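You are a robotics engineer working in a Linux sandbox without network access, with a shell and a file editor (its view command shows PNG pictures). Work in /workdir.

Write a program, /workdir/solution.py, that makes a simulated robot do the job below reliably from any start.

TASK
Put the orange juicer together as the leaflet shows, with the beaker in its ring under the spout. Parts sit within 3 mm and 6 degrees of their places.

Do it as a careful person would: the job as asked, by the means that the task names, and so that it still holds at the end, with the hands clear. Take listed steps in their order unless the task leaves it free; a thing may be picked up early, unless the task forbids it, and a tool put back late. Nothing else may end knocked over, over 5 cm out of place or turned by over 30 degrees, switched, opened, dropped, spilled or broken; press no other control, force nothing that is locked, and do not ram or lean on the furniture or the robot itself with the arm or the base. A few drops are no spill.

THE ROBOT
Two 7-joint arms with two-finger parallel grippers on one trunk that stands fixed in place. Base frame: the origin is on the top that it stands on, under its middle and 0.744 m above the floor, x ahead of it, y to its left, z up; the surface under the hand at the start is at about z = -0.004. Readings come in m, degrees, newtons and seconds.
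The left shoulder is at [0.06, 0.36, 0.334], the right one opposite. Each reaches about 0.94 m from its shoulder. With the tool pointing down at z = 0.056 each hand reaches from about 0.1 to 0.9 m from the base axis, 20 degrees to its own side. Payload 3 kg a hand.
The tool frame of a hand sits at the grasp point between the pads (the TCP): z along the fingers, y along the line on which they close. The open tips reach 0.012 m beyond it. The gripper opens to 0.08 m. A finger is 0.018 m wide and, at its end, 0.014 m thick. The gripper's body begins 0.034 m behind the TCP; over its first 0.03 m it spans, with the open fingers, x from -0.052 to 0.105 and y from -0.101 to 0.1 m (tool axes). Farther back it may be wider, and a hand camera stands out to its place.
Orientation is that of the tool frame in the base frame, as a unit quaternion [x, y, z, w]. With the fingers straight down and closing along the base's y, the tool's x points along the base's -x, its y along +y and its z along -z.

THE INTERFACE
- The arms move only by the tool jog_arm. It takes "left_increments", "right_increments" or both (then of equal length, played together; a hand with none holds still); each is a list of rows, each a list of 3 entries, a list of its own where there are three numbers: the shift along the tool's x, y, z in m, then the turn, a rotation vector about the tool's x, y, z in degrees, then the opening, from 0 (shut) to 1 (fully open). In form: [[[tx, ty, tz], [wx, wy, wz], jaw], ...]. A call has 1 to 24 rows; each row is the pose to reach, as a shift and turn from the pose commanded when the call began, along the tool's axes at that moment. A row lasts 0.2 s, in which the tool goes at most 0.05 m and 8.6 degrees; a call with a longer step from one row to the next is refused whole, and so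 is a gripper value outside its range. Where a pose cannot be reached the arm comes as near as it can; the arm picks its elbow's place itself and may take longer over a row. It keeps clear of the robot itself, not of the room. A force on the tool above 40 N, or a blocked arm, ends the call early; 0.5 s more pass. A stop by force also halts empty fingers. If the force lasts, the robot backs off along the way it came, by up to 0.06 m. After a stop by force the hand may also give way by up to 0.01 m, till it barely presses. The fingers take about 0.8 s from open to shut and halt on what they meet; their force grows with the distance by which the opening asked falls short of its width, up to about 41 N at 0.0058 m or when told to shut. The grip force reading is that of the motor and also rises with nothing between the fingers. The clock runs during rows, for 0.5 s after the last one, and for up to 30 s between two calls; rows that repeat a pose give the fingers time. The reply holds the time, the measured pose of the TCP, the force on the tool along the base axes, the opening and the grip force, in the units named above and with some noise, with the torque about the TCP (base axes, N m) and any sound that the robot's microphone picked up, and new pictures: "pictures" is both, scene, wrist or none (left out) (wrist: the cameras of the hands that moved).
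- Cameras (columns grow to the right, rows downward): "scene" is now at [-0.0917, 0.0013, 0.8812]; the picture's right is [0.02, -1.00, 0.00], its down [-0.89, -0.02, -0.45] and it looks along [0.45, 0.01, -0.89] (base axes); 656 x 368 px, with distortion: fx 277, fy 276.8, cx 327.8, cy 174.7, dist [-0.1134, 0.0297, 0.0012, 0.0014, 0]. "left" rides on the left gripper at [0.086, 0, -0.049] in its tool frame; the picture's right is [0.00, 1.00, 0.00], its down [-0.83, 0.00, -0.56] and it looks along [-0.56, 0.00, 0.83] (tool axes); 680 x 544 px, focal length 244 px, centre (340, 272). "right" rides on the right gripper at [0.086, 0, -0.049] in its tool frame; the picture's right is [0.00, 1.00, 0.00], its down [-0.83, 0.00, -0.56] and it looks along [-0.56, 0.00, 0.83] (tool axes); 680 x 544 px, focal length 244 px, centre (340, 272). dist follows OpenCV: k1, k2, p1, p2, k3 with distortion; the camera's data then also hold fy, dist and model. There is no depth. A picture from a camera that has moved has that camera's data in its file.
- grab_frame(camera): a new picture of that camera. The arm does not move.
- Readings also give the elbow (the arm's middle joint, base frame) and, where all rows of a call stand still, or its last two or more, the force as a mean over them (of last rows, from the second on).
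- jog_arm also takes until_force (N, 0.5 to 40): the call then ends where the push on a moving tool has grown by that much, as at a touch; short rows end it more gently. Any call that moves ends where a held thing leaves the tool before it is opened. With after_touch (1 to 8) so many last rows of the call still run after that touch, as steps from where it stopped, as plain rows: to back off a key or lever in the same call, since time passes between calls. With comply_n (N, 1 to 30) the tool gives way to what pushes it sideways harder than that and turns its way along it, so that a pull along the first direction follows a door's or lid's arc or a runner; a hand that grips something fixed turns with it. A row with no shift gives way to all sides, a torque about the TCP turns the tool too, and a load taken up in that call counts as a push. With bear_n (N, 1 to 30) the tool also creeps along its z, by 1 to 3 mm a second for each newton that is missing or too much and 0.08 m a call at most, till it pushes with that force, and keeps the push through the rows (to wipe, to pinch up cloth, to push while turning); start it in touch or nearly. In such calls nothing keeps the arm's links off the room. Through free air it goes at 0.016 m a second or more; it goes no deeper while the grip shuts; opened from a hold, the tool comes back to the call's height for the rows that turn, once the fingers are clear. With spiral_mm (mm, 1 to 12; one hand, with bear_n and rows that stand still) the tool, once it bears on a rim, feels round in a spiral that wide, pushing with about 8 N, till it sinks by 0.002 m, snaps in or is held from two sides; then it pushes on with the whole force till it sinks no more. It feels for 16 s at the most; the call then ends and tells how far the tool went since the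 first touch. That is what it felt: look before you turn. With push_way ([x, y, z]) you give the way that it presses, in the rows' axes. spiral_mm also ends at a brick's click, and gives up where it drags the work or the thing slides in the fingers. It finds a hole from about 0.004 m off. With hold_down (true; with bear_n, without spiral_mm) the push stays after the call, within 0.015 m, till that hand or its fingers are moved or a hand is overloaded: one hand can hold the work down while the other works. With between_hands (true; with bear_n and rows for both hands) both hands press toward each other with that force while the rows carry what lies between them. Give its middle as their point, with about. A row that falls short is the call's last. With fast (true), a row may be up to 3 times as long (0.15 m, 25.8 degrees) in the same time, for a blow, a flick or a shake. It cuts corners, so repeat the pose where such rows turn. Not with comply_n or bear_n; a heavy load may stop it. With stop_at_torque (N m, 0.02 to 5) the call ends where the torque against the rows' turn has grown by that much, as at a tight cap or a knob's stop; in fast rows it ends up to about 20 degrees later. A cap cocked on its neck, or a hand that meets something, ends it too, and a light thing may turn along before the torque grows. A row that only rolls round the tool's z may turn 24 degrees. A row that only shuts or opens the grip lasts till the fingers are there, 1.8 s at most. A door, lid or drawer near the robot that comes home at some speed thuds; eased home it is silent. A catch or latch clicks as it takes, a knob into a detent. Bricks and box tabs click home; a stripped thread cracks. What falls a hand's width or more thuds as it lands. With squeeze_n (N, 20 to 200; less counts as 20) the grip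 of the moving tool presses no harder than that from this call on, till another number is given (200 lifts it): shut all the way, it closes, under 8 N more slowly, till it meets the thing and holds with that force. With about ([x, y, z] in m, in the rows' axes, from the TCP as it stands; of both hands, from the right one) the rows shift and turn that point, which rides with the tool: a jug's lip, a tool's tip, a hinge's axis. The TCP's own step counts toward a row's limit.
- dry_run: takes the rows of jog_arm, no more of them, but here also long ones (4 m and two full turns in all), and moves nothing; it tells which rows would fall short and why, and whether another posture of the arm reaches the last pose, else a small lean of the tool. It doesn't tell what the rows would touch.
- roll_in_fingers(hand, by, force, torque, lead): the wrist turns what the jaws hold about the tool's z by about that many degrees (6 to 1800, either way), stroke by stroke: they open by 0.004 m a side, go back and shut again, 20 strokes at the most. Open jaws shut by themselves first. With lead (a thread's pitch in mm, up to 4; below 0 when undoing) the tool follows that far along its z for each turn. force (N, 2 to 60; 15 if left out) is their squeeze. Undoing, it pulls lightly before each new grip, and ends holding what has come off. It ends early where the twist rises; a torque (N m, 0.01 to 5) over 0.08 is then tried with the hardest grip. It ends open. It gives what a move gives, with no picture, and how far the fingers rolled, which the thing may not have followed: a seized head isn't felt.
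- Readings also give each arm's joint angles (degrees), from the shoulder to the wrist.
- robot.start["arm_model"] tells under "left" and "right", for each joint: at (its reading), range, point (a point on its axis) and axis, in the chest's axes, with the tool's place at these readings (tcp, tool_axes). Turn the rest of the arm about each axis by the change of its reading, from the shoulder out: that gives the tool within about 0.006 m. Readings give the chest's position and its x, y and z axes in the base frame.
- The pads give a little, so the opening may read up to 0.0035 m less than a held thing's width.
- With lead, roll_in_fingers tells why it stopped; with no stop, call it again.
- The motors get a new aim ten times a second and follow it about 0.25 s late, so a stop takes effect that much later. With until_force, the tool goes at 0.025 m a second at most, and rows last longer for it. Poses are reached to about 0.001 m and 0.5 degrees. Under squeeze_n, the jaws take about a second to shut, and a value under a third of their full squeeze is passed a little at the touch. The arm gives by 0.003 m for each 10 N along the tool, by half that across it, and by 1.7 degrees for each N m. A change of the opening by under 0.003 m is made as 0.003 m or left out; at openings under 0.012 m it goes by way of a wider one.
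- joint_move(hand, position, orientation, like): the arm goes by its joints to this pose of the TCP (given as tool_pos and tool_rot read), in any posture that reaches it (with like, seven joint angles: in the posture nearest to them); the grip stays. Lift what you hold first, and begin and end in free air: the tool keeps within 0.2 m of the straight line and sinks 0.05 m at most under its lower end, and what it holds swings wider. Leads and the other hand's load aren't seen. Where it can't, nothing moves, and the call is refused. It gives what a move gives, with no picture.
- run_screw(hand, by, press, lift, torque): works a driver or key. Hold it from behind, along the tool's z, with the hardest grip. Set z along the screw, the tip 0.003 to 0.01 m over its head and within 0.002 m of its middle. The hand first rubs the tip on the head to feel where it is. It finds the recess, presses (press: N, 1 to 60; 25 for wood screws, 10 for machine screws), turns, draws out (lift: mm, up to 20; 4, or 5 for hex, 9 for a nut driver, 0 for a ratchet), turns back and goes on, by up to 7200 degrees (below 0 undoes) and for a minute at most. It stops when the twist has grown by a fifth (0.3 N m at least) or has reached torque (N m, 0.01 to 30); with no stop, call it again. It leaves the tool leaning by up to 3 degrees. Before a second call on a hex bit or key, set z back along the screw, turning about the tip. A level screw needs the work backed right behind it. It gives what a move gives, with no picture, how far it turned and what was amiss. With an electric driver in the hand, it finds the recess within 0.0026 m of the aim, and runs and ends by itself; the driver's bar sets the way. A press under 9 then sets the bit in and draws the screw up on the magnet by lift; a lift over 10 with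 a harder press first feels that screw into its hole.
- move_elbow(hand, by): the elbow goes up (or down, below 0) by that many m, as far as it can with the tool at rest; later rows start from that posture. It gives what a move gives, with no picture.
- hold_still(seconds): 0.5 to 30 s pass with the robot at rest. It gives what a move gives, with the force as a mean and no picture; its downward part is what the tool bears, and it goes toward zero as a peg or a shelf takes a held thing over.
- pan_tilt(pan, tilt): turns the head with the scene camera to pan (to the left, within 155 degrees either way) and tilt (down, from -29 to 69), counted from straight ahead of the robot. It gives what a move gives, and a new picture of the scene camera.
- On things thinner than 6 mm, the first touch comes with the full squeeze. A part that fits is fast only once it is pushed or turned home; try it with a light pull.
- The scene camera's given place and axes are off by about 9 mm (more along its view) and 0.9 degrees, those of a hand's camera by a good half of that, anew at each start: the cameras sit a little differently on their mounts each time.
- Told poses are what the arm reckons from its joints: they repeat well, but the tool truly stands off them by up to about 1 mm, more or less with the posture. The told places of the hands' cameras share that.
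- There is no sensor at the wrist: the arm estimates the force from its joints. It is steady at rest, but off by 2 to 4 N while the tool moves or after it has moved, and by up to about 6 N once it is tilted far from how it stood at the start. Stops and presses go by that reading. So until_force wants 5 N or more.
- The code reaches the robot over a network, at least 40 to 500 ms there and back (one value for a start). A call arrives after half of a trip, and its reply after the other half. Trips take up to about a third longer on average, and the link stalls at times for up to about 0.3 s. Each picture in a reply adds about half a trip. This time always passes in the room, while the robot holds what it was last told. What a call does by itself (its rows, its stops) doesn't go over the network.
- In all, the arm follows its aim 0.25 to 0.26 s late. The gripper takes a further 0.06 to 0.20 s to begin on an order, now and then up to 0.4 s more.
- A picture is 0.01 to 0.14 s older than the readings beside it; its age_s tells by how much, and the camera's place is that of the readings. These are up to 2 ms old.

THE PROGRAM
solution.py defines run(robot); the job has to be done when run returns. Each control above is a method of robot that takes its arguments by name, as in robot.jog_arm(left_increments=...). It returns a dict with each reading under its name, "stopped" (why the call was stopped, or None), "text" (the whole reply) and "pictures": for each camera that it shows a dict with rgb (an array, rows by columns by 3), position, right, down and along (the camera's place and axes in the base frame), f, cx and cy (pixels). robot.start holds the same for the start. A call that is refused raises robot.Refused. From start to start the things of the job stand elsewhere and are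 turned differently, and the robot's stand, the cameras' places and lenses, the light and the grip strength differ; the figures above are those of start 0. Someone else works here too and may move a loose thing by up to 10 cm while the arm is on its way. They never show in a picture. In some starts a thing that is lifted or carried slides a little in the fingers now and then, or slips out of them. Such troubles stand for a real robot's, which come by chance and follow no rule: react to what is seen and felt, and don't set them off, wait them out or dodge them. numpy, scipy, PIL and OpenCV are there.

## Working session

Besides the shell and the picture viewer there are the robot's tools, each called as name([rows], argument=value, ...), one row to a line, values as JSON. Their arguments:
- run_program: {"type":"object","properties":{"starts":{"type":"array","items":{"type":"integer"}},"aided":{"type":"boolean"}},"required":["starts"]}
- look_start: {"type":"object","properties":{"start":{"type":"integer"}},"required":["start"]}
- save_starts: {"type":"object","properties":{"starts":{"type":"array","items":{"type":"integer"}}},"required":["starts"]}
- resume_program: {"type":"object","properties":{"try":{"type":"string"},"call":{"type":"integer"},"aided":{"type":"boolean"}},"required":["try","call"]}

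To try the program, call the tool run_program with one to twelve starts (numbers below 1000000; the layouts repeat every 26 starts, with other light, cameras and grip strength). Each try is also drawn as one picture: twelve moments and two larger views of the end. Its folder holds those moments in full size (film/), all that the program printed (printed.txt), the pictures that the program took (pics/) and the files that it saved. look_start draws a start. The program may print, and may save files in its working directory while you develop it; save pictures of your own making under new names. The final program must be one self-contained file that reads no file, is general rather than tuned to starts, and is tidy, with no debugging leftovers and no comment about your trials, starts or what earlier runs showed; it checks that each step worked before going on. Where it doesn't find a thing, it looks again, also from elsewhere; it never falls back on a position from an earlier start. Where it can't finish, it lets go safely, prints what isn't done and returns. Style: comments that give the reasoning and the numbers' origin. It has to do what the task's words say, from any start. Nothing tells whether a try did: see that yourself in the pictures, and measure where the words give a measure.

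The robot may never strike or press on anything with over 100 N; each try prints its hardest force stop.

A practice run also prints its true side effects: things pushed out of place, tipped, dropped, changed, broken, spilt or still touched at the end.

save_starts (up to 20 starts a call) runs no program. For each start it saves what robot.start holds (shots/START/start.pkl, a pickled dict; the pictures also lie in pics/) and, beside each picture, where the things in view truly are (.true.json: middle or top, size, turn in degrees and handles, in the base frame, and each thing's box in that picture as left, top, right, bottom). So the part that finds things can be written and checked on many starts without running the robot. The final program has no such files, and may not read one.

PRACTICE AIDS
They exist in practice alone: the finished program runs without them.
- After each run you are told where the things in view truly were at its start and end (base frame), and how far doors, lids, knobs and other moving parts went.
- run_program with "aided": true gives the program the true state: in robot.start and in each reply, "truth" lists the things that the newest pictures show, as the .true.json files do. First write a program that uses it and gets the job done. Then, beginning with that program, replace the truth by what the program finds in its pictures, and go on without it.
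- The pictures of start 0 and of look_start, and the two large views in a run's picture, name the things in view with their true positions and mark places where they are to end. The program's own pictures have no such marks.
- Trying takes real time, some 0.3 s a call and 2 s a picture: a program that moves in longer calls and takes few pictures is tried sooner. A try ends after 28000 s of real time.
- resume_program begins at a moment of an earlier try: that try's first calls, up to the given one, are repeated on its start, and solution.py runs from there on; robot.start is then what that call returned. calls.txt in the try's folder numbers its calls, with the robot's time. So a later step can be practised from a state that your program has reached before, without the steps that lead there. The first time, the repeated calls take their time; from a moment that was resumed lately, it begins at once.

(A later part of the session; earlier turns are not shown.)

```bash
cd /workdir/dev && cat src/68_plans.py src/70_mover.py
```

```text
# ---------------------------------------------------------------------------
# Grips, and the ways to a part and to its seat. Costs are in points; an easy way has about one.
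# ---------------------------------------------------------------------------
HOVER = 0.07  # from this height over a grip, the camera sees the part and all within 0.1 m of it
BOWL_WALL = 0.0665  # radius of the middle of the wall
# Turns, one after the other, by which a keyed part feels for its fit. The steps are smaller than the
# play; the lemon cone's hexagonal hole can't be seen, so its steps cover all 60 degrees.
FEELING_TURNS = {"lemon cone": (8, 8, 8, 6, -38, -8, -8), "spindle": (5, -10, 15, -20), "bowl": (2.5, -5, 7.5, -10)}


def downward(yaw, pitch=0.0):
    return rot(Z, yaw) @ FINGERS_DOWN @ rot(Y, pitch)


def tip_depth(pitch):
    """How far the corner of a finger tip reaches below the TCP."""
    return np.abs(rot(Y, pitch)[Z]) @ (0.009, 0, 0.012)


def grips(part, pitch):
    """Tool poses in the part's frame. The bowl is too wide for the jaws, so they take its wall, away from the spout."""
    height = part.grip + tip_depth(pitch) - tip_depth(0)
    if part.name == "bowl":
        return [upright(0, 0, 0, bearing) @ pose((0, BOWL_WALL, height), downward(flip, pitch))
                for bearing in range(-135, 136, 15) for flip in (0, 180)]
    if part.name == "base":
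        return [pose(height * UP, downward(yaw, pitch)) for yaw in range(30, 360, 60)]
    return [pose(height * UP, downward(90, pitch))]


def pinches(part, frame, pitch):
    """(cost, part, grip) wherever level jaws find a hold on a part that has fallen over.

    The cost grows as the pads meet it askew. Above its axis they can take the beaker by rim and bottom.
    """
    edges, length = SHAPES[part.name].at(frame).edges, heights(part.name, np.eye(4))[1]
    normals = np.concatenate([edges["faces"], unit(edges["faces"].sum(1, keepdims=True))], 1)
    lowest = heights(part.name, frame)[0] + tip_depth(pitch) + 0.0005
    for along, rise, yaw in product((0.37, 0.5, 0.85), (0, 0.006, 0.025), range(0, 360, 15)):
        x, y, z = placed(frame, along * length * UP)
        tool = pose((x, y, max(z + rise, lowest)), downward(bearing_of(frame) + yaw, pitch))
        points = placed(inverse(tool), edges["point"])
        on_pads = np.flatnonzero((np.abs(points[:, X]) < 0.008) & (np.abs(points[:, Z] - 0.002) < 0.008))
        if not len(on_pads) or points[:, Z].min() < -0.031:  # the hand's body begins at -0.034
            continue
        ends = on_pads[[points[on_pads, Y].argmin(), points[on_pads, Y].argmax()]]
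        centre, width = points[ends, Y].mean(), np.ptp(points[ends, Y])
        squareness = (normals[ends] @ tool[:3, Y] * [[-1], [1]]).max(1).min()
        aside, _, below = rot(Y, pitch) @ points.T
        passed = (np.abs(aside) < 0.016) & (below < tip_depth(pitch))  # by the fingers on their way down
        span = 2 * np.abs(points[passed, Y] - centre).max()
        if squareness > 0.6 and span < FULL_OPENING - 0.003:
            yield (20 * (1 - squareness) + 150 * np.maximum(span - 0.062, 0) + 60 * rise,
                   replace(part, opening=min(span + 0.02, FULL_OPENING), width=width, fallen=True),
                   inverse(frame) @ tool @ pose((0, centre, 0)))


def putting(part, grip):
    """The tool's axes for putting a part down: as upright as the hand's body allows or, failing that, as it lies."""
    axes = downward(0, np.arange(-70, 71))
    foot = (placed(inverse(grip), SHAPES[part.name].edges["point"]) @ axes[:, Z].T).min(0)
    room = (HAND_BALLS[:, :3] @ axes[:, Z].T - HAND_BALLS[:, 3:]).min(0) - foot
    tilts = np.where(room > 0.004, np.degrees(np.arccos(np.clip(axes[:, Z] @ grip[Z, :3], -1, 1))), np.inf)
    wanted = part.lying[0] if part.fallen and part.lying and tilts.min() > part.rocking else 0
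    return pose(axes=axes[np.abs(tilts - wanted).argmin()])


def alike(part, frame):
    """Frames in which the part fills the same room."""
    return [frame @ upright(0, 0, 0, turn) for turn in range(0, 360, part.period or 5)]


def ways_to_pick(part, frame, grip):
    """The spout tells the bowl's yaw, so it should point to the camera's side, where the wall doesn't hide it."""
    cost = 0.5 * (1 + grip[Y, X]) * (part.name == "bowl")
    if part.name == "base":  # the pads should push it, and not draw it along by friction
        cost = 2 * abs(unit(part.seat[:3, 3]) @ grip[:3, X])
    tools = [same @ grip for same in alike(part, frame)]
    return [([raised(tool, HOVER), tool], cost + 8 * abs(tool[Z, Y])) for tool in tools]  # level jaws clear a tilted part


def way_in(part, seat):
    """From the seat to the place over it. The beaker comes from outside, since the fork all but touches its rim."""
    return part.lift * UP - 0.012 * seat[:3, Y] * (part.name == "beaker")


def ways_to_seat(part, seat, grip):
    """The ring tells the base's yaw, so it should lie on the camera's side, where the part doesn't hide it."""
    tools = [same @ grip for same in alike(part, seat)]
    return [([shifted(tool, way_in(part, seat)), tool], 0.3 * (1 + tool[:3, X] @ seat[:3, Y])) for tool in tools]


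def swept_balls(part, grip):
    """Balls round the room that the hand needs to turn a part in its seat and to let go."""
    hand, turns = hand_balls(part.opening), np.cumsum((0,) + FEELING_TURNS.get(part.name, ()))
    return np.vstack([np.c_[placed(inverse(grip) @ upright(0, 0, 0, turn) @ grip, hand[:, :3]), hand[:, 3]]
                      for turn in {turns.min(), 0, turns.max()}])


def palm_fits(tool, prisms):
    """Whether the hand's body stays off the parts that its fingers reach into; their bulk is a little generous."""
    return ball_clearance(prisms, tool[:3, 3], tool[:3, :3], HAND_BALLS).min() > 0


# ---------------------------------------------------------------------------
# Getting about and looking
# ---------------------------------------------------------------------------
PARK = np.array([-130.0, -8, 0, 132, 0, 56, 0])  # the hand hangs beside the table, out of the other arm's way
CARRY_HEIGHT = 0.13  # clears the base, the tallest thing that someone may move into the way
SURVEY_HEIGHT = 0.31  # clears the finished juicer and the leaflet
MOVED = 0.008  # a thing that is this far from where it was last seen has been moved


class Mover(Arm):
    """An arm that gets about without touching anything, and looks at things."""

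    def __init__(self, link, side, world):
        super().__init__(link, side)
        self.world, self.other = world, None
        self.part = self.grip = None  # what it holds, and the tool's pose in that part's frame
        self.rng = np.random.default_rng(0)

    @property
    def held(self):
        """The frame of the part in the hand."""
        return self.tool @ inverse(self.grip)

    def call(self, control, **arguments):
        """Make a call, and check that what the hand holds is still there."""
        reply = super().call(control, **arguments)
        if "left the tool" in (reply.get("stopped") or ""):  # the jaws take a moment to show whether it is gone
            super().call("hold_still", seconds=1.5)
            reply = {**reply, "stopped": None}
        if self.part and self.width < 0.4 * self.part.width:
            name, self.part = self.part.name, None
            self.world.put(name, self.world.resting(name, self.held))
            raise Trouble(f"the {name} slipped out of the fingers")
        return reply

    def obstacles(self, without=(), parked=False):
        return (TRUNK + arm_prisms(self.other.side, PARK if parked else self.other.joints)
                + self.world.room() + self.world.things(without))

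    @property
    def balls(self):
        return hand_balls(self.width, self.part and balls_round(self.part.name, inverse(self.grip)))

    def advance(self, joints):
        """Go toward a posture; True on arrival.

        The robot refuses some clear joint moves: long ones with a load, and those that begin or
        end close to its body. Then the arm goes part of the way, by a short jog if need be.
        """
        start, tool = self.joints, tool_pose(self.side, joints)
        if not any(self.hop(start + share * (joints - start)) for share in (1, 0.6, 0.3)):
            share = 1 / max(1, np.abs(joints - start).max() / 20, np.linalg.norm((tool - self.tool)[:3, 3]) / 0.06)
            self.slide(tool_pose(self.side, start + share * (joints - start)), until_force=15)
        return self.is_at(tool, 0.006) and np.abs(self.joints - joints).max() < 15

    def travel(self, goal):
        """Go to a posture through free air, with a new route whenever the arm ends up elsewhere than planned."""
        for _ in range(10):
            start = self.joints
            hops = Router(self.side, start, goal, self.obstacles(), self.balls, CARRY_HEIGHT, 60, self.rng).route()
            if hops is None or all(map(self.advance, hops)) or np.abs(self.joints - start).max() < 1:
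                break
        return self.is_at(tool_pose(self.side, goal), 0.006)

    def go(self, ways, without=(), hand=None):
        """Go to the beginning of the best of some ways that the robot agrees to; False if there is none."""
        hand = self.balls if hand is None else hand
        return any(self.travel(approach.joints) and (len(approach.tools) == 1 or self.can_slide(approach.tools[1:]))
                   for approach in find_approaches(self.side, ways, self.obstacles(without), hand, self.joints, count=4))

    def move(self, tool, **options):
        """A straight move that has to arrive."""
        stopped = self.slide(tool, **options)
        if not self.is_at(tool):
            raise Trouble(f"the {self.side} hand did not arrive: {stopped or 'out of reach'}")

    def rise(self, height):
        self.slide(raised(self.tool, height))

    def park(self):
        if not self.is_at(tool_pose(self.side, PARK), 0.02) and not self.travel(PARK):
            raise Trouble(f"the {self.side} arm finds no way to the side")

    def look(self):
        """A picture is a little older than its readings, so the arm comes to rest first."""
        self.call("hold_still", seconds=0.5)
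        view = View(self, self.call("grab_frame", camera=self.side)["pictures"][self.side])
        if self.part:
            if self.part.name != "spindle":  # it mirrors the fingers, which hides its true edges
                self.measure_grip(view)
            view.foreground.append(Body(SHAPES[self.part.name], self.held))
        return view

    def measure_grip(self, view):
        """Between flat pads a part can slide along them and swing about the line of closing, and little else."""
        shape, tool = SHAPES[self.part.name], self.tool
        slides = MM * np.array(list(product(range(-8, 9), [0], range(-15, 16)))) @ tool[:3, :3].T
        starts = [(1.25, self.held)]  # it has most likely stayed as it was
        for swing in range(-30, 31, 10):
            frames = [tool @ pose(axes=rot(Y, swing + angle)) @ inverse(self.grip) for angle in range(-4, 5, 2)]
            starts.append((1, best_place([view], shape, frames, slides, blur=2)))
        loose = self.part.name == "bowl"  # it hangs by its wall
        sigmas = np.array([0.0015, 0.0004, 0.0007, *np.radians([0.5 + 1.5 * loose, 1.5, 0.5 + loose])])
        fits = []
        for bonus, frame in starts:
            share, frame = fit([view], shape, frame, (), tool, sigmas)
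            fits.append((bonus * (share + score_at([view], shape, frame)), frame))
        self.grip = inverse(best(fits)[1]) @ tool

    def look_round(self, x, y):
        """Views of a place from four sides. The hand's own place varies too, or the calibration couldn't tell its yaw."""
        views, sign = [], np.sign(SHOULDER[self.side][Y])
        for yaw, back in ((90, -0.05), (0, 0.0), (-90, 0.05), (180, 0.0)):
            axes = downward(sign * yaw, 10)
            ways = [([pose((x, y, SURVEY_HEIGHT) + back * axes[:, X] * (1, 1, 0) + shift, axes)], 30 * np.linalg.norm(shift))
                    for shift in grid(0.12, 0.06, (0, 0.06))]
            if self.go(ways):
                views.append(self.look())
        return views

    def has_stayed(self, name, views):
        """Look at a thing once more, and add the picture to the views. False if it has been moved."""
        world, view = self.world, self.look()
        before, carrier = world.frame(name), world.carrier(name)
        world.follow_neighbours(name, [view])
        if not world.follow(carrier, [view]):
            self.rise(0.05)
            around = carrier not in PARTS and self.look_round(*before[:2, 3])  # a part may also have fallen over
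            if not (around and world.follow(carrier, around)):
                raise Trouble(f"the {name} is not where it was")
            return False
        if apart(world.frame(name), before) > MOVED:
            return False
        views.append(view)
        for thing in dict.fromkeys((carrier, name)):
            world.put(thing, world.refine(thing, views, world.frame(thing))[1])
        return True
```

```bash
cd /workdir/dev && cat src/75_fitter.py src/80_job.py
```

```text
# ---------------------------------------------------------------------------
# Picking parts up and fitting them
# ---------------------------------------------------------------------------
SQUEEZE = 30  # N; all parts are rigid and light
TOUCH = 7  # N; the force reading is off by up to 4 N in motion
SEATED = 0.002  # a part that misses its seat stays at least 0.004 m too high
SPINDLE_CORNERS = 0.01386  # across the corners of a hexagon with 0.012 m across its flats
MIDDLE = np.array([0.33, 0, 0])  # of the table, where both hands reach well


class Fitter(Mover):
    """An arm that handles the parts."""

    def cost_to_pick(self, part, grip):
        frame = self.world.frame(part.name)
        if not (part.fallen or palm_fits(grip, bulk(part.name, np.eye(4)))):
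            return np.inf
        found = find_approaches(self.side, ways_to_pick(part, frame, grip),
                                self.obstacles([part.name] + self.world.stacked_at(frame), parked=True),
                                hand_balls(part.opening), PARK)
        return found[0].cost if found else np.inf

    def cost_to_fit(self, part, grip):
        seat = self.world.seat(part)
        below = self.world.stacked_at(seat)
        if "bowl" in below and part.name != "bowl" and not palm_fits(seat @ grip, bulk("bowl", self.world.frame("bowl"))[:1]):
            return np.inf
        found = find_approaches(self.side, ways_to_seat(part, seat, grip), self.obstacles([part.name] + below, parked=True),
                                swept_balls(part, grip), PARK)
        return found[0].cost if found else np.inf

    def facing(self, part, frame, grip):
        """Of the frames in which the part fills the same room, the one that takes the least turn of the hand."""
        turn = yaw_of(inverse(frame) @ self.tool @ inverse(grip))
        return frame @ upright(0, 0, 0, turn - (wrapped(turn, part.period) if part.period else 0))

    def grasp(self, part, grip):
        """Shut the jaws on a part. False if it turned out to be elsewhere, which calls for a new plan."""
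        world, name, views = self.world, part.name, []
        frame = world.frame(name)
        self.set_jaws(part.opening)
        if not self.go(ways_to_pick(part, frame, grip), [name] + world.stacked_at(frame)):
            raise Trouble(f"the {self.side} hand can't get to the {name}")
        clear = min(heights(name, frame)[1] - (frame @ grip)[Z, 3] + 0.02, HOVER)
        for height in (clear, 0, 0):
            if not self.has_stayed(name, views):
                self.rise(0.05 * bool(views))
                return False
            self.move(raised(self.facing(part, world.frame(name), grip) @ grip, height), until_force=10)
        frame = self.facing(part, world.frame(name), grip)
        self.set_jaws(0, squeeze_n=SQUEEZE)
        if part is PARTS["spindle"]:
            frame = self.square_up(frame, grip)
        if abs(self.width - part.width) > 0.0012 + (0.3 if part.fallen else 0.04) * part.width:
            width = self.width
            self.set_jaws(part.opening)
            raise Trouble(f"the jaws shut to {width:.4f} m on the {name}")
        slack = placed(inverse(frame @ grip), self.tool[:3, 3]) * (1, 0, 1)  # the jaws centre the part between them
        self.part, self.grip = part, grip @ pose(slack)
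        return True

    def square_up(self, frame, grip):
        """The spindle's true frame. Jaws that meet its hexagon askew stay wider, which tells the angle but not its sign."""
        way, before = 1, np.inf
        for _ in range(3):
            askew = 30 - np.degrees(np.arccos(min((self.width + 0.00015) / SPINDLE_CORNERS, 1)))  # the pads give
            if askew < 3.5:
                break
            way, before = way if askew < before else -way, askew
            frame = turned(frame, way * askew)
            self.set_jaws(0.024)
            self.move(frame @ grip)
            self.set_jaws(0)
        return frame

    def lift(self):
        del self.world.bodies[self.part.name]
        self.move(raised(self.tool, HOVER))
        self.look()

    def drag(self):
        """The base, at 2.4 kg, is too heavy to carry by its boss. The arm's spring takes most of its weight instead."""
        goal = self.world.seat(self.part) @ self.grip
        self.jog(self.rows([raised(self.tool, 0.007), raised(goal, 0.007), goal], 0.006))
        self.release(upright(*self.held[:2, 3], self.world.table, yaw_of(self.held)))
        self.has_stayed("base", [])

    def bring(self):
        """Carry the part to just over its seat, steering by pictures of both."""
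        world, part = self.world, self.part
        for _ in range(4):
            seat = world.seat(part)
            if not self.go(ways_to_seat(part, seat, self.grip), world.stacked_at(seat), swept_balls(part, self.grip)):
                raise Trouble(f"the {self.side} hand can't bring the {part.name} to its seat")
            views = []
            for gap in (0.012, 0.003):
                if not self.has_stayed("base", views):
                    self.rise(part.lift * bool(views))
                    break
                seat = world.seat(part)
                aside = way_in(part, seat) * (1, 1, 0) * (gap - 0.003) / 0.04
                self.move(shifted(self.facing(part, seat, self.grip) @ self.grip, aside + (part.entry + gap) * UP),
                          until_force=10)
            else:
                return
        raise Trouble("the base doesn't stay in its place")

    @property
    def height(self):
        """How far the held part is over its seat."""
        return self.held[Z, 3] - self.world.seat(self.part)[Z, 3]

    def lower(self, depth):
        """Go down slowly, till a touch or a little past the given depth."""
        self.slide(raised(self.tool, -depth - 0.003), step=0.002, until_force=TOUCH)

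    def insert(self, circling):
        """Lower the part into its seat. Where it stops short it feels for the fit by turning and, if told, by circling."""
        part = self.part
        enough = part.entry / 2 if part.name == "spindle" else SEATED  # its place in the fingers can't be seen
        for turn in (0,) + FEELING_TURNS.get(part.name, ()):
            if turn:
                self.rise(0.003)
                self.slide(turned(self.held, turn) @ self.grip, stop_at_torque=0.4)
            self.lower(self.height)
            on_hexagon = part.name == "lemon cone" and 0.024 < self.height < 0.0302  # centred, but not yet keyed
            if self.height > enough and not on_hexagon:
                if circling:
                    self.stay(10, bear_n=6, spiral_mm=3, push_way=(-UP @ self.tool[:3, :3]).tolist())
                    self.lower(self.height)
                self.look()  # it may only have slid down in the fingers
            if self.height < enough:
                return True
        return False

    def release(self, frame):
        part, self.part = self.part, None
        self.world.put(part.name, frame)
        self.set_jaws(part.opening)
        self.rise(HOVER)

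    def fit_in(self):
        world, part = self.world, self.part
        for circling in (False, True, True):
            self.bring()
            if self.insert(circling):
                break
            print(f"The {part.name} stays {self.height:.3f} m over its seat.")
            self.rise(part.lift - self.height)
        else:
            raise Trouble(f"the {part.name} does not go in")
        self.release(self.facing(part, world.seat(part), self.grip))
        world.installed.append(part.name)
        views = [self.look()]
        if not (world.follow("base", views) and world.looks_seated(part, views)):
            world.installed.pop()
            raise Trouble(f"the {part.name} does not look seated")

    def set_down(self):
        """Put the held part on a roomy spot. If it has to lie, its top should point to the robot, for the next pinch."""
        world, name = self.world, self.part.name
        end = world.on_table(name, putting(self.part, self.grip) @ inverse(self.grip))
        frames = np.array([shifted(turned(end, yaw), MIDDLE + shift) for shift in grid(0.3, 0.03) for yaw in range(0, 360, 30)])
        room = world.room_round(name, frames)
        cost = (10 * np.linalg.norm(frames[:, :2, 3] - MIDDLE[:2], axis=1) - 50 * np.minimum(room, 0.1)
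                + (tilt_of(end) > FALLEN) * frames[:, X, Z])
        ways = [([raised(frames[k] @ self.grip, height) for height in (HOVER, 0.012)], cost[k])
                for k in np.argsort(cost)[:400] if room[k] > 0.01]
        if not self.go(ways):
            raise Trouble(f"there is no room to put the {name} down")
        self.lower(heights(name, self.held)[0] - world.table)
        self.release(world.resting(name, self.held))

    def back_off(self):
        """Draw the hand up out of whatever it is in, and empty it."""
        if self.tool[Z, 3] < SURVEY_HEIGHT - 0.05:
            self.rise(0.05)
        if self.part:
            self.set_down()
# ---------------------------------------------------------------------------
# The job
# ---------------------------------------------------------------------------
SURVEYS = (((0.37, 0.13),), ((0.27, 0.06), (0.36, 0.32)), ((0.33, 0.0), (0.25, 0.2), (0.3, 0.45)))  # for the left hand
ROUNDS = 25  # for one part; slips and things moved by others use them up too
FAILURES = 7  # for one part, other than slips
DETOUR = 5  # points for putting a part down and taking it again
CRAMPED = 12  # points at which hand or arm has only a few millimetres to spare


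@dataclass
class Plan:
    cost: float = np.inf
    arm: Fitter = None
    part: Part = None
    grip: np.ndarray = None
    direct: bool = False  # whether that grip also serves at the seat


def cheapest(*plans):
    return min(plans, key=lambda plan: plan.cost)


def shunned(arm, grip, failed):
    """The cost of a grip's likeness to those that have failed."""
    return sum(3 * np.exp(-2 * np.linalg.norm(twist_between(grip, plan.grip))) for plan in failed if plan.arm is arm)


class Job:
    def __init__(self, robot):
        self.link, self.world = Link(robot), World()
        self.arms = left, right = [Fitter(self.link, side, self.world) for side in SIDES]
        left.other, right.other = right, left

    def survey(self, places):
        """Each hand in turn looks its half of the table over."""
        views = []
        for arm in self.arms:
            arm.other.park()
            arm.set_jaws(FULL_OPENING)
            for x, y in places:
                views += arm.look_round(x, y * np.sign(SHOULDER[arm.side][Y]))
        if not views:
            raise Trouble("the hands can't get over the table")
        return views

    def begin(self):
        """Draw the hands back from the wall, which isn't found yet, and look the table over."""
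        for arm in self.arms:
            arm.hop(np.array([arm.joints[0], -28, 0, 146, 0, 62, arm.joints[6]]))
        for places in SURVEYS:
            try:
                return self.world.discover(self.survey(places))
            except Trouble as trouble:
                print(f"Looking again: {trouble}.")
        raise Stuck("not everything was found")

    def plan(self, part, failed=()):
        """The best hand and grip for a part. The hand leans only as far as it has to."""
        if tilt_of(self.world.frame(part.name)) > FALLEN:
            return self.plan_rescue(part, failed)
        direct = detour = Plan()
        least_to_fit = np.inf
        for lean in range(0, 91, 5):
            for arm, pitch in product(self.arms, {lean, -lean}):
                for grip in grips(part, pitch):
                    extra = lean / 12 + 0.5 * bool(lean) + shunned(arm, grip, failed)
                    to_pick, to_fit = arm.cost_to_pick(part, grip), arm.cost_to_fit(part, grip)
                    least_to_fit = min(least_to_fit, to_fit + extra + DETOUR)
                    direct = cheapest(direct, Plan(to_pick + to_fit + extra, arm, part, grip, True))
                    detour = cheapest(detour, Plan(to_pick + extra, arm, part, grip))
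            chosen = cheapest(direct, replace(detour, cost=detour.cost + least_to_fit))
            if chosen.cost < 3.5 + lean / 7:
                break
        return chosen

    def plan_rescue(self, part, failed):
        """The best hand and pinch for a fallen part: one that stands it up, or else one that gets it into the open.

        The hand shares the quarter turn between a lean at the pick and one at putting it down.
        """
        offers, chosen = [], Plan()
        for pitch in range(-60, 61, 10):
            for cost, pinched, grip in pinches(part, self.world.frame(part.name), pitch):
                end = putting(pinched, grip)
                tilt = tilt_of(end @ inverse(grip))
                cost += (pitch ** 2 + (180 - tilt_of(end)) ** 2) / 40 ** 2 + (2 * DETOUR if tilt > part.rocking else tilt / 10)
                offers += [Plan(cost + shunned(arm, grip, failed), arm, pinched, grip) for arm in self.arms]
        for offer in sorted(offers, key=lambda plan: plan.cost):
            if offer.cost < chosen.cost - 1:
                chosen = cheapest(chosen, replace(offer, cost=offer.cost + offer.arm.cost_to_pick(offer.part, offer.grip)))
        return chosen

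    def foresee(self, part, base):
        """The cost of a part's plan once its turn has come, with the base at some frame."""
        world, kept = self.world, self.world.bodies
        world.bodies = {name: copy(body) for name, body in kept.items()}
        world.put("base", base)
        for name in list(PARTS)[:list(PARTS).index(part.name)]:
            world.put(name, world.seat(PARTS[name]))
        cost = self.plan(part).cost
        world.bodies = kept
        return cost

    def plan_room(self, failed):
        """Think the whole job through. If the base stands where it leaves a hand no room: a plan to draw it aside."""
        world, base = self.world, self.world.frame("base")
        if "spindle" in world.installed:  # it fills the boss, by which the base is drawn
            return None
        cramped = [part for part in PARTS.values()
                   if part.name not in world.installed and tilt_of(world.frame(part.name)) < FALLEN
                   and self.foresee(part, base) > CRAMPED]
        if not cramped:
            return None
        steps = [pose(length * rot(Z, bearing)[:, X]) for length in (0.05, 0.1) for bearing in range(0, 360, 30)]
        rooms = [world.room_round("base", np.array(in_steps([base, base @ step], 0.02)[1:])) for step in steps]
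        for k in np.argsort([-room[-1] for room in rooms])[:10]:
            if rooms[k].min() > 0.01 and all(self.foresee(part, base @ steps[k]) < CRAMPED for part in cramped):
                plan = self.plan(replace(BASE, seat=steps[k]), failed)
                if plan.direct:
                    return plan
        return None

    def find(self, part):
        """Look for a part round the place where it was last seen, and failing that all over the table.

        What is found from afar is looked at again from close by.
        """
        world, name, surveys = self.world, part.name, list(SURVEYS[1:])
        for _ in range(6):
            last = world.frame(name)
            arm = self.arms[int(last[Y, 3] < 0)]
            arm.other.park()
            arm.set_jaws(FULL_OPENING)
            views = arm.look_round(*last[:2, 3])
            world.follow_neighbours(name, views)
            if views and world.hunt(part, views, tiles_round(last, 0.2)) > World.SEEN + 0.05:
                if apart(world.frame(name), last) < 0.1:
                    return
            elif surveys:
                world.hunt(part, self.survey(surveys.pop(0)), TABLE_TILES)
            else:
                break
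        raise Stuck(f"the {name} is nowhere to be seen")

    def carry_out(self, plan):
        """Returns whether the part has to be looked for afterwards."""
        arm = plan.arm
        if plan.cost == np.inf:
            raise Trouble("no hand reaches both the part and its seat")
        arm.other.park()
        if not arm.grasp(plan.part, plan.grip):
            return False
        if plan.part.name == "base":
            arm.drag()
            return False
        arm.lift()
        if plan.direct:
            arm.fit_in()
        else:
            arm.set_down()
        return plan.part.fallen

    def handle(self, part):
        """Fit a part into its seat. After any trouble the hands are emptied, and the part is looked for afresh."""
        world, failed, in_doubt = self.world, [], False
        for _ in range(ROUNDS):
            plan = Plan()
            try:
                if in_doubt:
                    for arm in self.arms:
                        arm.back_off()
                    self.find(part)
                    if world.is_seated(part, world.frame(part.name)):
                        world.put(part.name, world.seat(part))
                        world.installed.append(part.name)
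                if part.name in world.installed:
                    return
                if len(failed) >= FAILURES:
                    break
                plan = self.plan_room(failed) or self.plan(part, failed)
                in_doubt = self.carry_out(plan)
            except Trouble as trouble:
                print(f"Trying again: {trouble}.")
                in_doubt = True
                if not isinstance(trouble, Slip):
                    failed.append(plan)
        raise Stuck(f"the {part.name} could not be fitted")

    def withdraw(self):
        """Leave the hands empty and clear of everything."""
        for arm in self.arms:
            with suppress(Trouble):
                arm.back_off()
            with suppress(Trouble):
                if arm.part:  # there is no way to a free spot, so it is let down right here
                    arm.slide(raised(arm.tool, self.world.table - heights(arm.part.name, arm.held)[0]), until_force=TOUCH)
                    arm.release(arm.held)
                arm.park()


def run(robot):
    job = Job(robot)
    try:
        job.begin()
        for part in PARTS.values():
            job.handle(part)
            print(f"The {part.name} is in its place.")
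        print("The juicer is put together.")
    except (Stuck, Trouble) as reason:
        missing = ", ".join(name for name in PARTS if name not in job.world.installed)
        print(f"Not done, since {reason}. Still to be fitted: {missing}.")
    job.withdraw()
```

```bash
cd /workdir/dev && cat src/40_arm.py; cat tail.py; cat rs.sh; cat e6.py
```

```text
# ---------------------------------------------------------------------------
# The robot's controls
# ---------------------------------------------------------------------------
FULL_OPENING = 0.08


class Link:
    """Makes the calls and keeps the newest of every reading."""

    def __init__(self, robot):
        self.robot = robot
        self.readings = dict(robot.start)

    def call(self, control, **arguments):
        reply = getattr(self.robot, control)(**arguments)
        self.readings.update(reply)
        return reply


class Arm:
    def __init__(self, link, side):
        self.link, self.side = link, side
        self.mount = np.eye(4)  # how its camera sits off the place that the robot tells
        self.jaw = min(self.width / FULL_OPENING, 1.0)

    def reading(self, name):
        return np.array(self.link.readings[f"{self.side}_{name}"], float)

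    @property
    def joints(self):
        return self.reading("joint angles")

    @property
    def tool(self):
        return pose(self.reading("tool_pos"), Rotation.from_quat(self.reading("tool_rot")).as_matrix())

    @property
    def width(self):
        return float(self.reading("grip_width"))

    def rows(self, targets, step):
        """Rows through the target poses; 8 degrees keeps within a row's limit."""
        here = inverse(self.tool)
        rows, before = [], np.zeros(6)
        for target in targets:
            move = here @ target
            after = np.concatenate([move[:3, 3], Rotation.from_matrix(move[:3, :3]).as_rotvec(degrees=True)])
            count = 1 + int(max(np.linalg.norm((after - before)[:3]) / step,
                                np.linalg.norm((after - before)[3:]) / 8))
            rows += [[row[:3].tolist(), row[3:].tolist(), self.jaw]
                     for row in np.linspace(before, after, count + 1)[1:]]
            before = after
        return rows

    def call(self, control, **arguments):
        return self.link.call(control, **arguments)

    def jog(self, rows, **options):
        return self.call("jog_arm", **{f"{self.side}_increments": rows}, **options)["stopped"]

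    def stay(self, rows, **options):
        return self.jog([[[0, 0, 0], [0, 0, 0], self.jaw]] * rows, **options)

    def is_at(self, tool, within=0.003):
        """Whether the tool has this pose; a degree counts as a millimetre."""
        miss = twist_between(self.tool, tool)
        return max(np.linalg.norm(miss[:3]), 0.001 * np.degrees(np.linalg.norm(miss[3:]))) < within

    def slide(self, target, step=0.02, **options):
        """Go straight to a pose and settle there; returns why the call was stopped, if it was."""
        for _ in range(3):
            rows = self.rows([target], step)
            stopped = self.jog((rows + rows[-1:])[:24], **options)
            if stopped or self.is_at(target):
                break
        return stopped

    def can_slide(self, targets):
        reply = self.link.call("dry_run", **{f"{self.side}_increments": self.rows(targets, 0.03)[:24]})
        return "fall short" not in reply["text"]

    def set_jaws(self, opening, **options):
        self.jaw = float(np.clip(opening / FULL_OPENING, 0, 1))
        self.stay(2, **options)

    def hop(self, joints):
        """One joint move; False if the robot refuses it."""
        tool = tool_pose(self.side, joints)
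        try:
            stopped = self.call("joint_move", hand=self.side, position=tool[:3, 3].tolist(), like=joints.tolist(),
                                orientation=Rotation.from_matrix(tool[:3, :3]).as_quat().tolist())["stopped"]
        except self.link.robot.Refused:
            return False
        if stopped:
            raise Trouble(f"the {self.side} arm was stopped: {stopped}")
        return True




# ---- development only
import pickle,time,traceback
np.set_printoptions(precision=1,suppress=True,linewidth=200)
NAMES={'juicer base':'base','juice beaker':'beaker','drive spindle':'spindle','spindle holder':'holder','juicer bowl':'bowl','pulp strainer':'strainer','lemon cone':'lemon cone','orange cone':'orange cone','dust cover':'cover','leaflet':'leaflet'}
LOG=[]; TR={}; OUT=[]
def P(*a): OUT.append(f'[{len(LOG)-1}] '+' '.join(f'{x:.2f}' if isinstance(x,(float,np.floating)) else str(x) for x in a)); ECHO and print(OUT[-1],flush=True)
ECHO=False
def tfr(n):
    t=TR[n]; return upright(*t['centre'][:2],t['foot_top_z'][0],t['yaw'])@pose((0,{'base':0.04,'bowl':0.0155}.get(n,0),0))
def err(n,f):
    if n not in TR: return f'{f[:3,3]*1000} yaw {yaw_of(f):.1f} tilt {tilt_of(f):.1f}'
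    if tilt_of(f)>8 or TR[n]['tilt']>8: return f"cerr {(placed(middle(n,f),(0,-0.0155*(n=='bowl'),0))-TR[n]['centre'])*1000} tilt {tilt_of(f):.0f}/{TR[n]['tilt']}"
    return f"err {(f-tfr(n))[:3,3]*1000}"+(f" yaw {wrapped(yaw_of(f)-TR[n]['yaw'],PERIODS[n]):.1f}" if n in PERIODS else '')+(f" tilt {tilt_of(f):.1f}/{TR[n]['tilt']}" if tilt_of(f)>0.2 or TR[n]['tilt'] else '')
def note(c,a,r):
    LOG.append((c,a,r if isinstance(r,str) else {**r,'pictures':{k:{q:v for q,v in p.items() if q!='rgb'} for k,p in (r.get('pictures') or {}).items()}}))
    if isinstance(r,str): return P('REFUSED',c,r[:150])
    for t in r.get('truth',[]) if c in('grab_frame','start') else []:
        if t['name'] in NAMES: TR[NAMES[t['name']]]=t
    if r.get('stopped') and 'as much as' not in r['stopped']: P('STOPPED',c,r['stopped'][:200])
    if 'spiral_mm' in a: P('spiral',[l[:160] for l in r['text'].split('\n') if not l.startswith(('left','right','chest','head','time','truth'))])
def wrap(cls,name,after,before=None):
    f=getattr(cls,name)
    def g(*a,**k):
        b=before(*a,**k) if before else None; r=f(*a,**k); after and after(r,b,*a,**k); return r
    setattr(cls,name,g)
_call=Link.call
def call(s,c,**a):
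    try: r=_call(s,c,**a)
    except s.robot.Refused as e: note(c,a,str(e)); raise
    note(c,a,r); return r
Link.call=call
SC=[]
wrap(World,'refine',lambda r,b,*a,**k:SC.append(round(float(r[0]),2)))
def fol(r,b,w,n,v,*a,**k):
    d=apart(b,w.frame(n))*1000
    if n in CUR or d>5 or not r: P('   follow',n,len(v),r,SC[:],f'moved {d:.1f}',err(n,w.frame(n)))
CUR=['base','']
wrap(World,'follow',fol,lambda w,n,*a,**k:(SC.clear(),w.frame(n))[1])
wrap(World,'discover',lambda r,b,w,v:P('discover',len(v),w.table*1000,*[f'\n      {n} {err(n,w.frame(n))}' for n in w.bodies],[mm6(twist_between(np.eye(4),x.mount)) for x in dict.fromkeys(q.arm for q in v)]))
def mm6(t): return np.r_[t[:3]*1000,np.degrees(t[3:])]
_best=best; LB=[]
def best(pairs):
    pairs=list(pairs); LB[:]=pairs; return _best(pairs)
_score_at=score_at; LS=[0]
def score_at(*a,**k): LS[0]=_score_at(*a,**k); return LS[0]
wrap(Mover,'measure_grip',lambda r,b,a,v:P('   grip',LB[0][0],max(x[0] for x in LB[1:]),'change',mm6(twist_between(np.eye(4),inverse(a.grip)@b)),'w',a.width*1000,err(a.part.name,a.held)),lambda a,v:a.grip)
wrap(World,'hunt',lambda r,b,w,p,v,t:P('HUNT',p.name,len(v),'score',r,'share',max(x[0] for x in LB),w.frame(p.name)[:3,3]*1000,err(p.name,w.frame(p.name)),'level',w.is_level(p.name,w.frame(p.name))))
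wrap(World,'looks_seated',lambda r,b,w,p,v:P('SEATED?',p.name,r,'level',LB[0][0],'free',LB[1][0],'score',LS[0],*[f"{(f-w.seat(p))[:3,3]*1000} t{tilt_of(f):.0f}" for _,f in LB],err(p.name,w.frame(p.name))))
wrap(Job,'plan_rescue',lambda r,b,j,p,f:r.arm and P('RESCUE',r.arm.side,'pitch',*[round(np.degrees(np.arcsin(t[2,0]))) for t in(j.world.frame(p.name)@r.grip,putting(r.part,r.grip))],'skew',round(np.degrees(np.arcsin(min(1,abs(r.grip[2,1]))))),'at',r.grip[:3,3]*1000,'w',r.part.width*1000,'end',tilt_of(putting(r.part,r.grip)@inverse(r.grip))))
wrap(Fitter,'square_up',lambda r,b,a,f,g:P('   square',b*1000,a.width*1000,err('spindle',r)),lambda a,f,g:a.width)
wrap(Job,'plan',lambda r,b,j,p,*a:(CUR.__setitem__(1,p.name),P('PLAN',p.name,r.cost,r.arm and (r.arm.side,round(np.degrees(np.arcsin(r.grip[2,0]))),r.direct),'cpu',round(time.process_time()-b),'t',j.link.readings['time'])),lambda *a:time.process_time())
wrap(Fitter,'lower',lambda r,b,a,d:a.part and a.part is not BASE and P('   lower',(a.held-a.world.seat(a.part))[:3,3]*1000,'F',a.reading('force')))
wrap(Mover,'travel',lambda r,b,a,g:(not r or len(LOG)-b>3) and P('   travel',a.side,r,len(LOG)-b,g.round()),lambda *a:len(LOG))
wrap(Arm,'can_slide',lambda r,b,a,t:r or P('   CANNOT SLIDE',a.link.readings['text'][:300]))
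_run=run; _print=print
def print(*a,**k):
    _print(*a,**k)
    if not k: OUT.append(f'[{len(LOG)-1}] >>> '+' '.join(map(str,a)))
def run(robot):
    note('start',{},robot.start)
    try: _run(robot)
    except Exception: print(traceback.format_exc()[-1200:])
    finally:
        P('END cpu',time.process_time()); pickle.dump(LOG,open('log.pkl','wb')); open('dev.txt','w').write('\n'.join(OUT)+'\n')
for d in /workdir/runs/$1*; do echo "== ${d##*/}"; grep -h "HUNT\|RESCUE\|>>> Try\|>>> The.*stays\|CANNOT\|Trace" $d/dev.txt | sed 's/>>> Trying again: the/!/; s/ out of the fingers//; s/ level True//; s/level False/LEANS/; s/ score//; s/ share//; s/\.[0-9]*\]/]/g; s/  */ /g; s/ cone//; s/pitch //; s/\.00//g' | cut -c1-${2:-120} | uniq -f1; done
_lift=Fitter.lift; DONE=set()
def lift(a):
    _lift(a); n=a.part.name
    if a.part.lying and n not in DONE:
        DONE.add(n); a.rise(0.06); a.slide(a.tool@pose(axes=rot(Y,{'beaker':35,'spindle':30}.get(n,62)-np.degrees(np.arcsin(a.tool[2,0])))),until_force=10); P('INJECT',n); a.set_jaws(0.08); a.set_jaws(0)
Fitter.lift=lift
```

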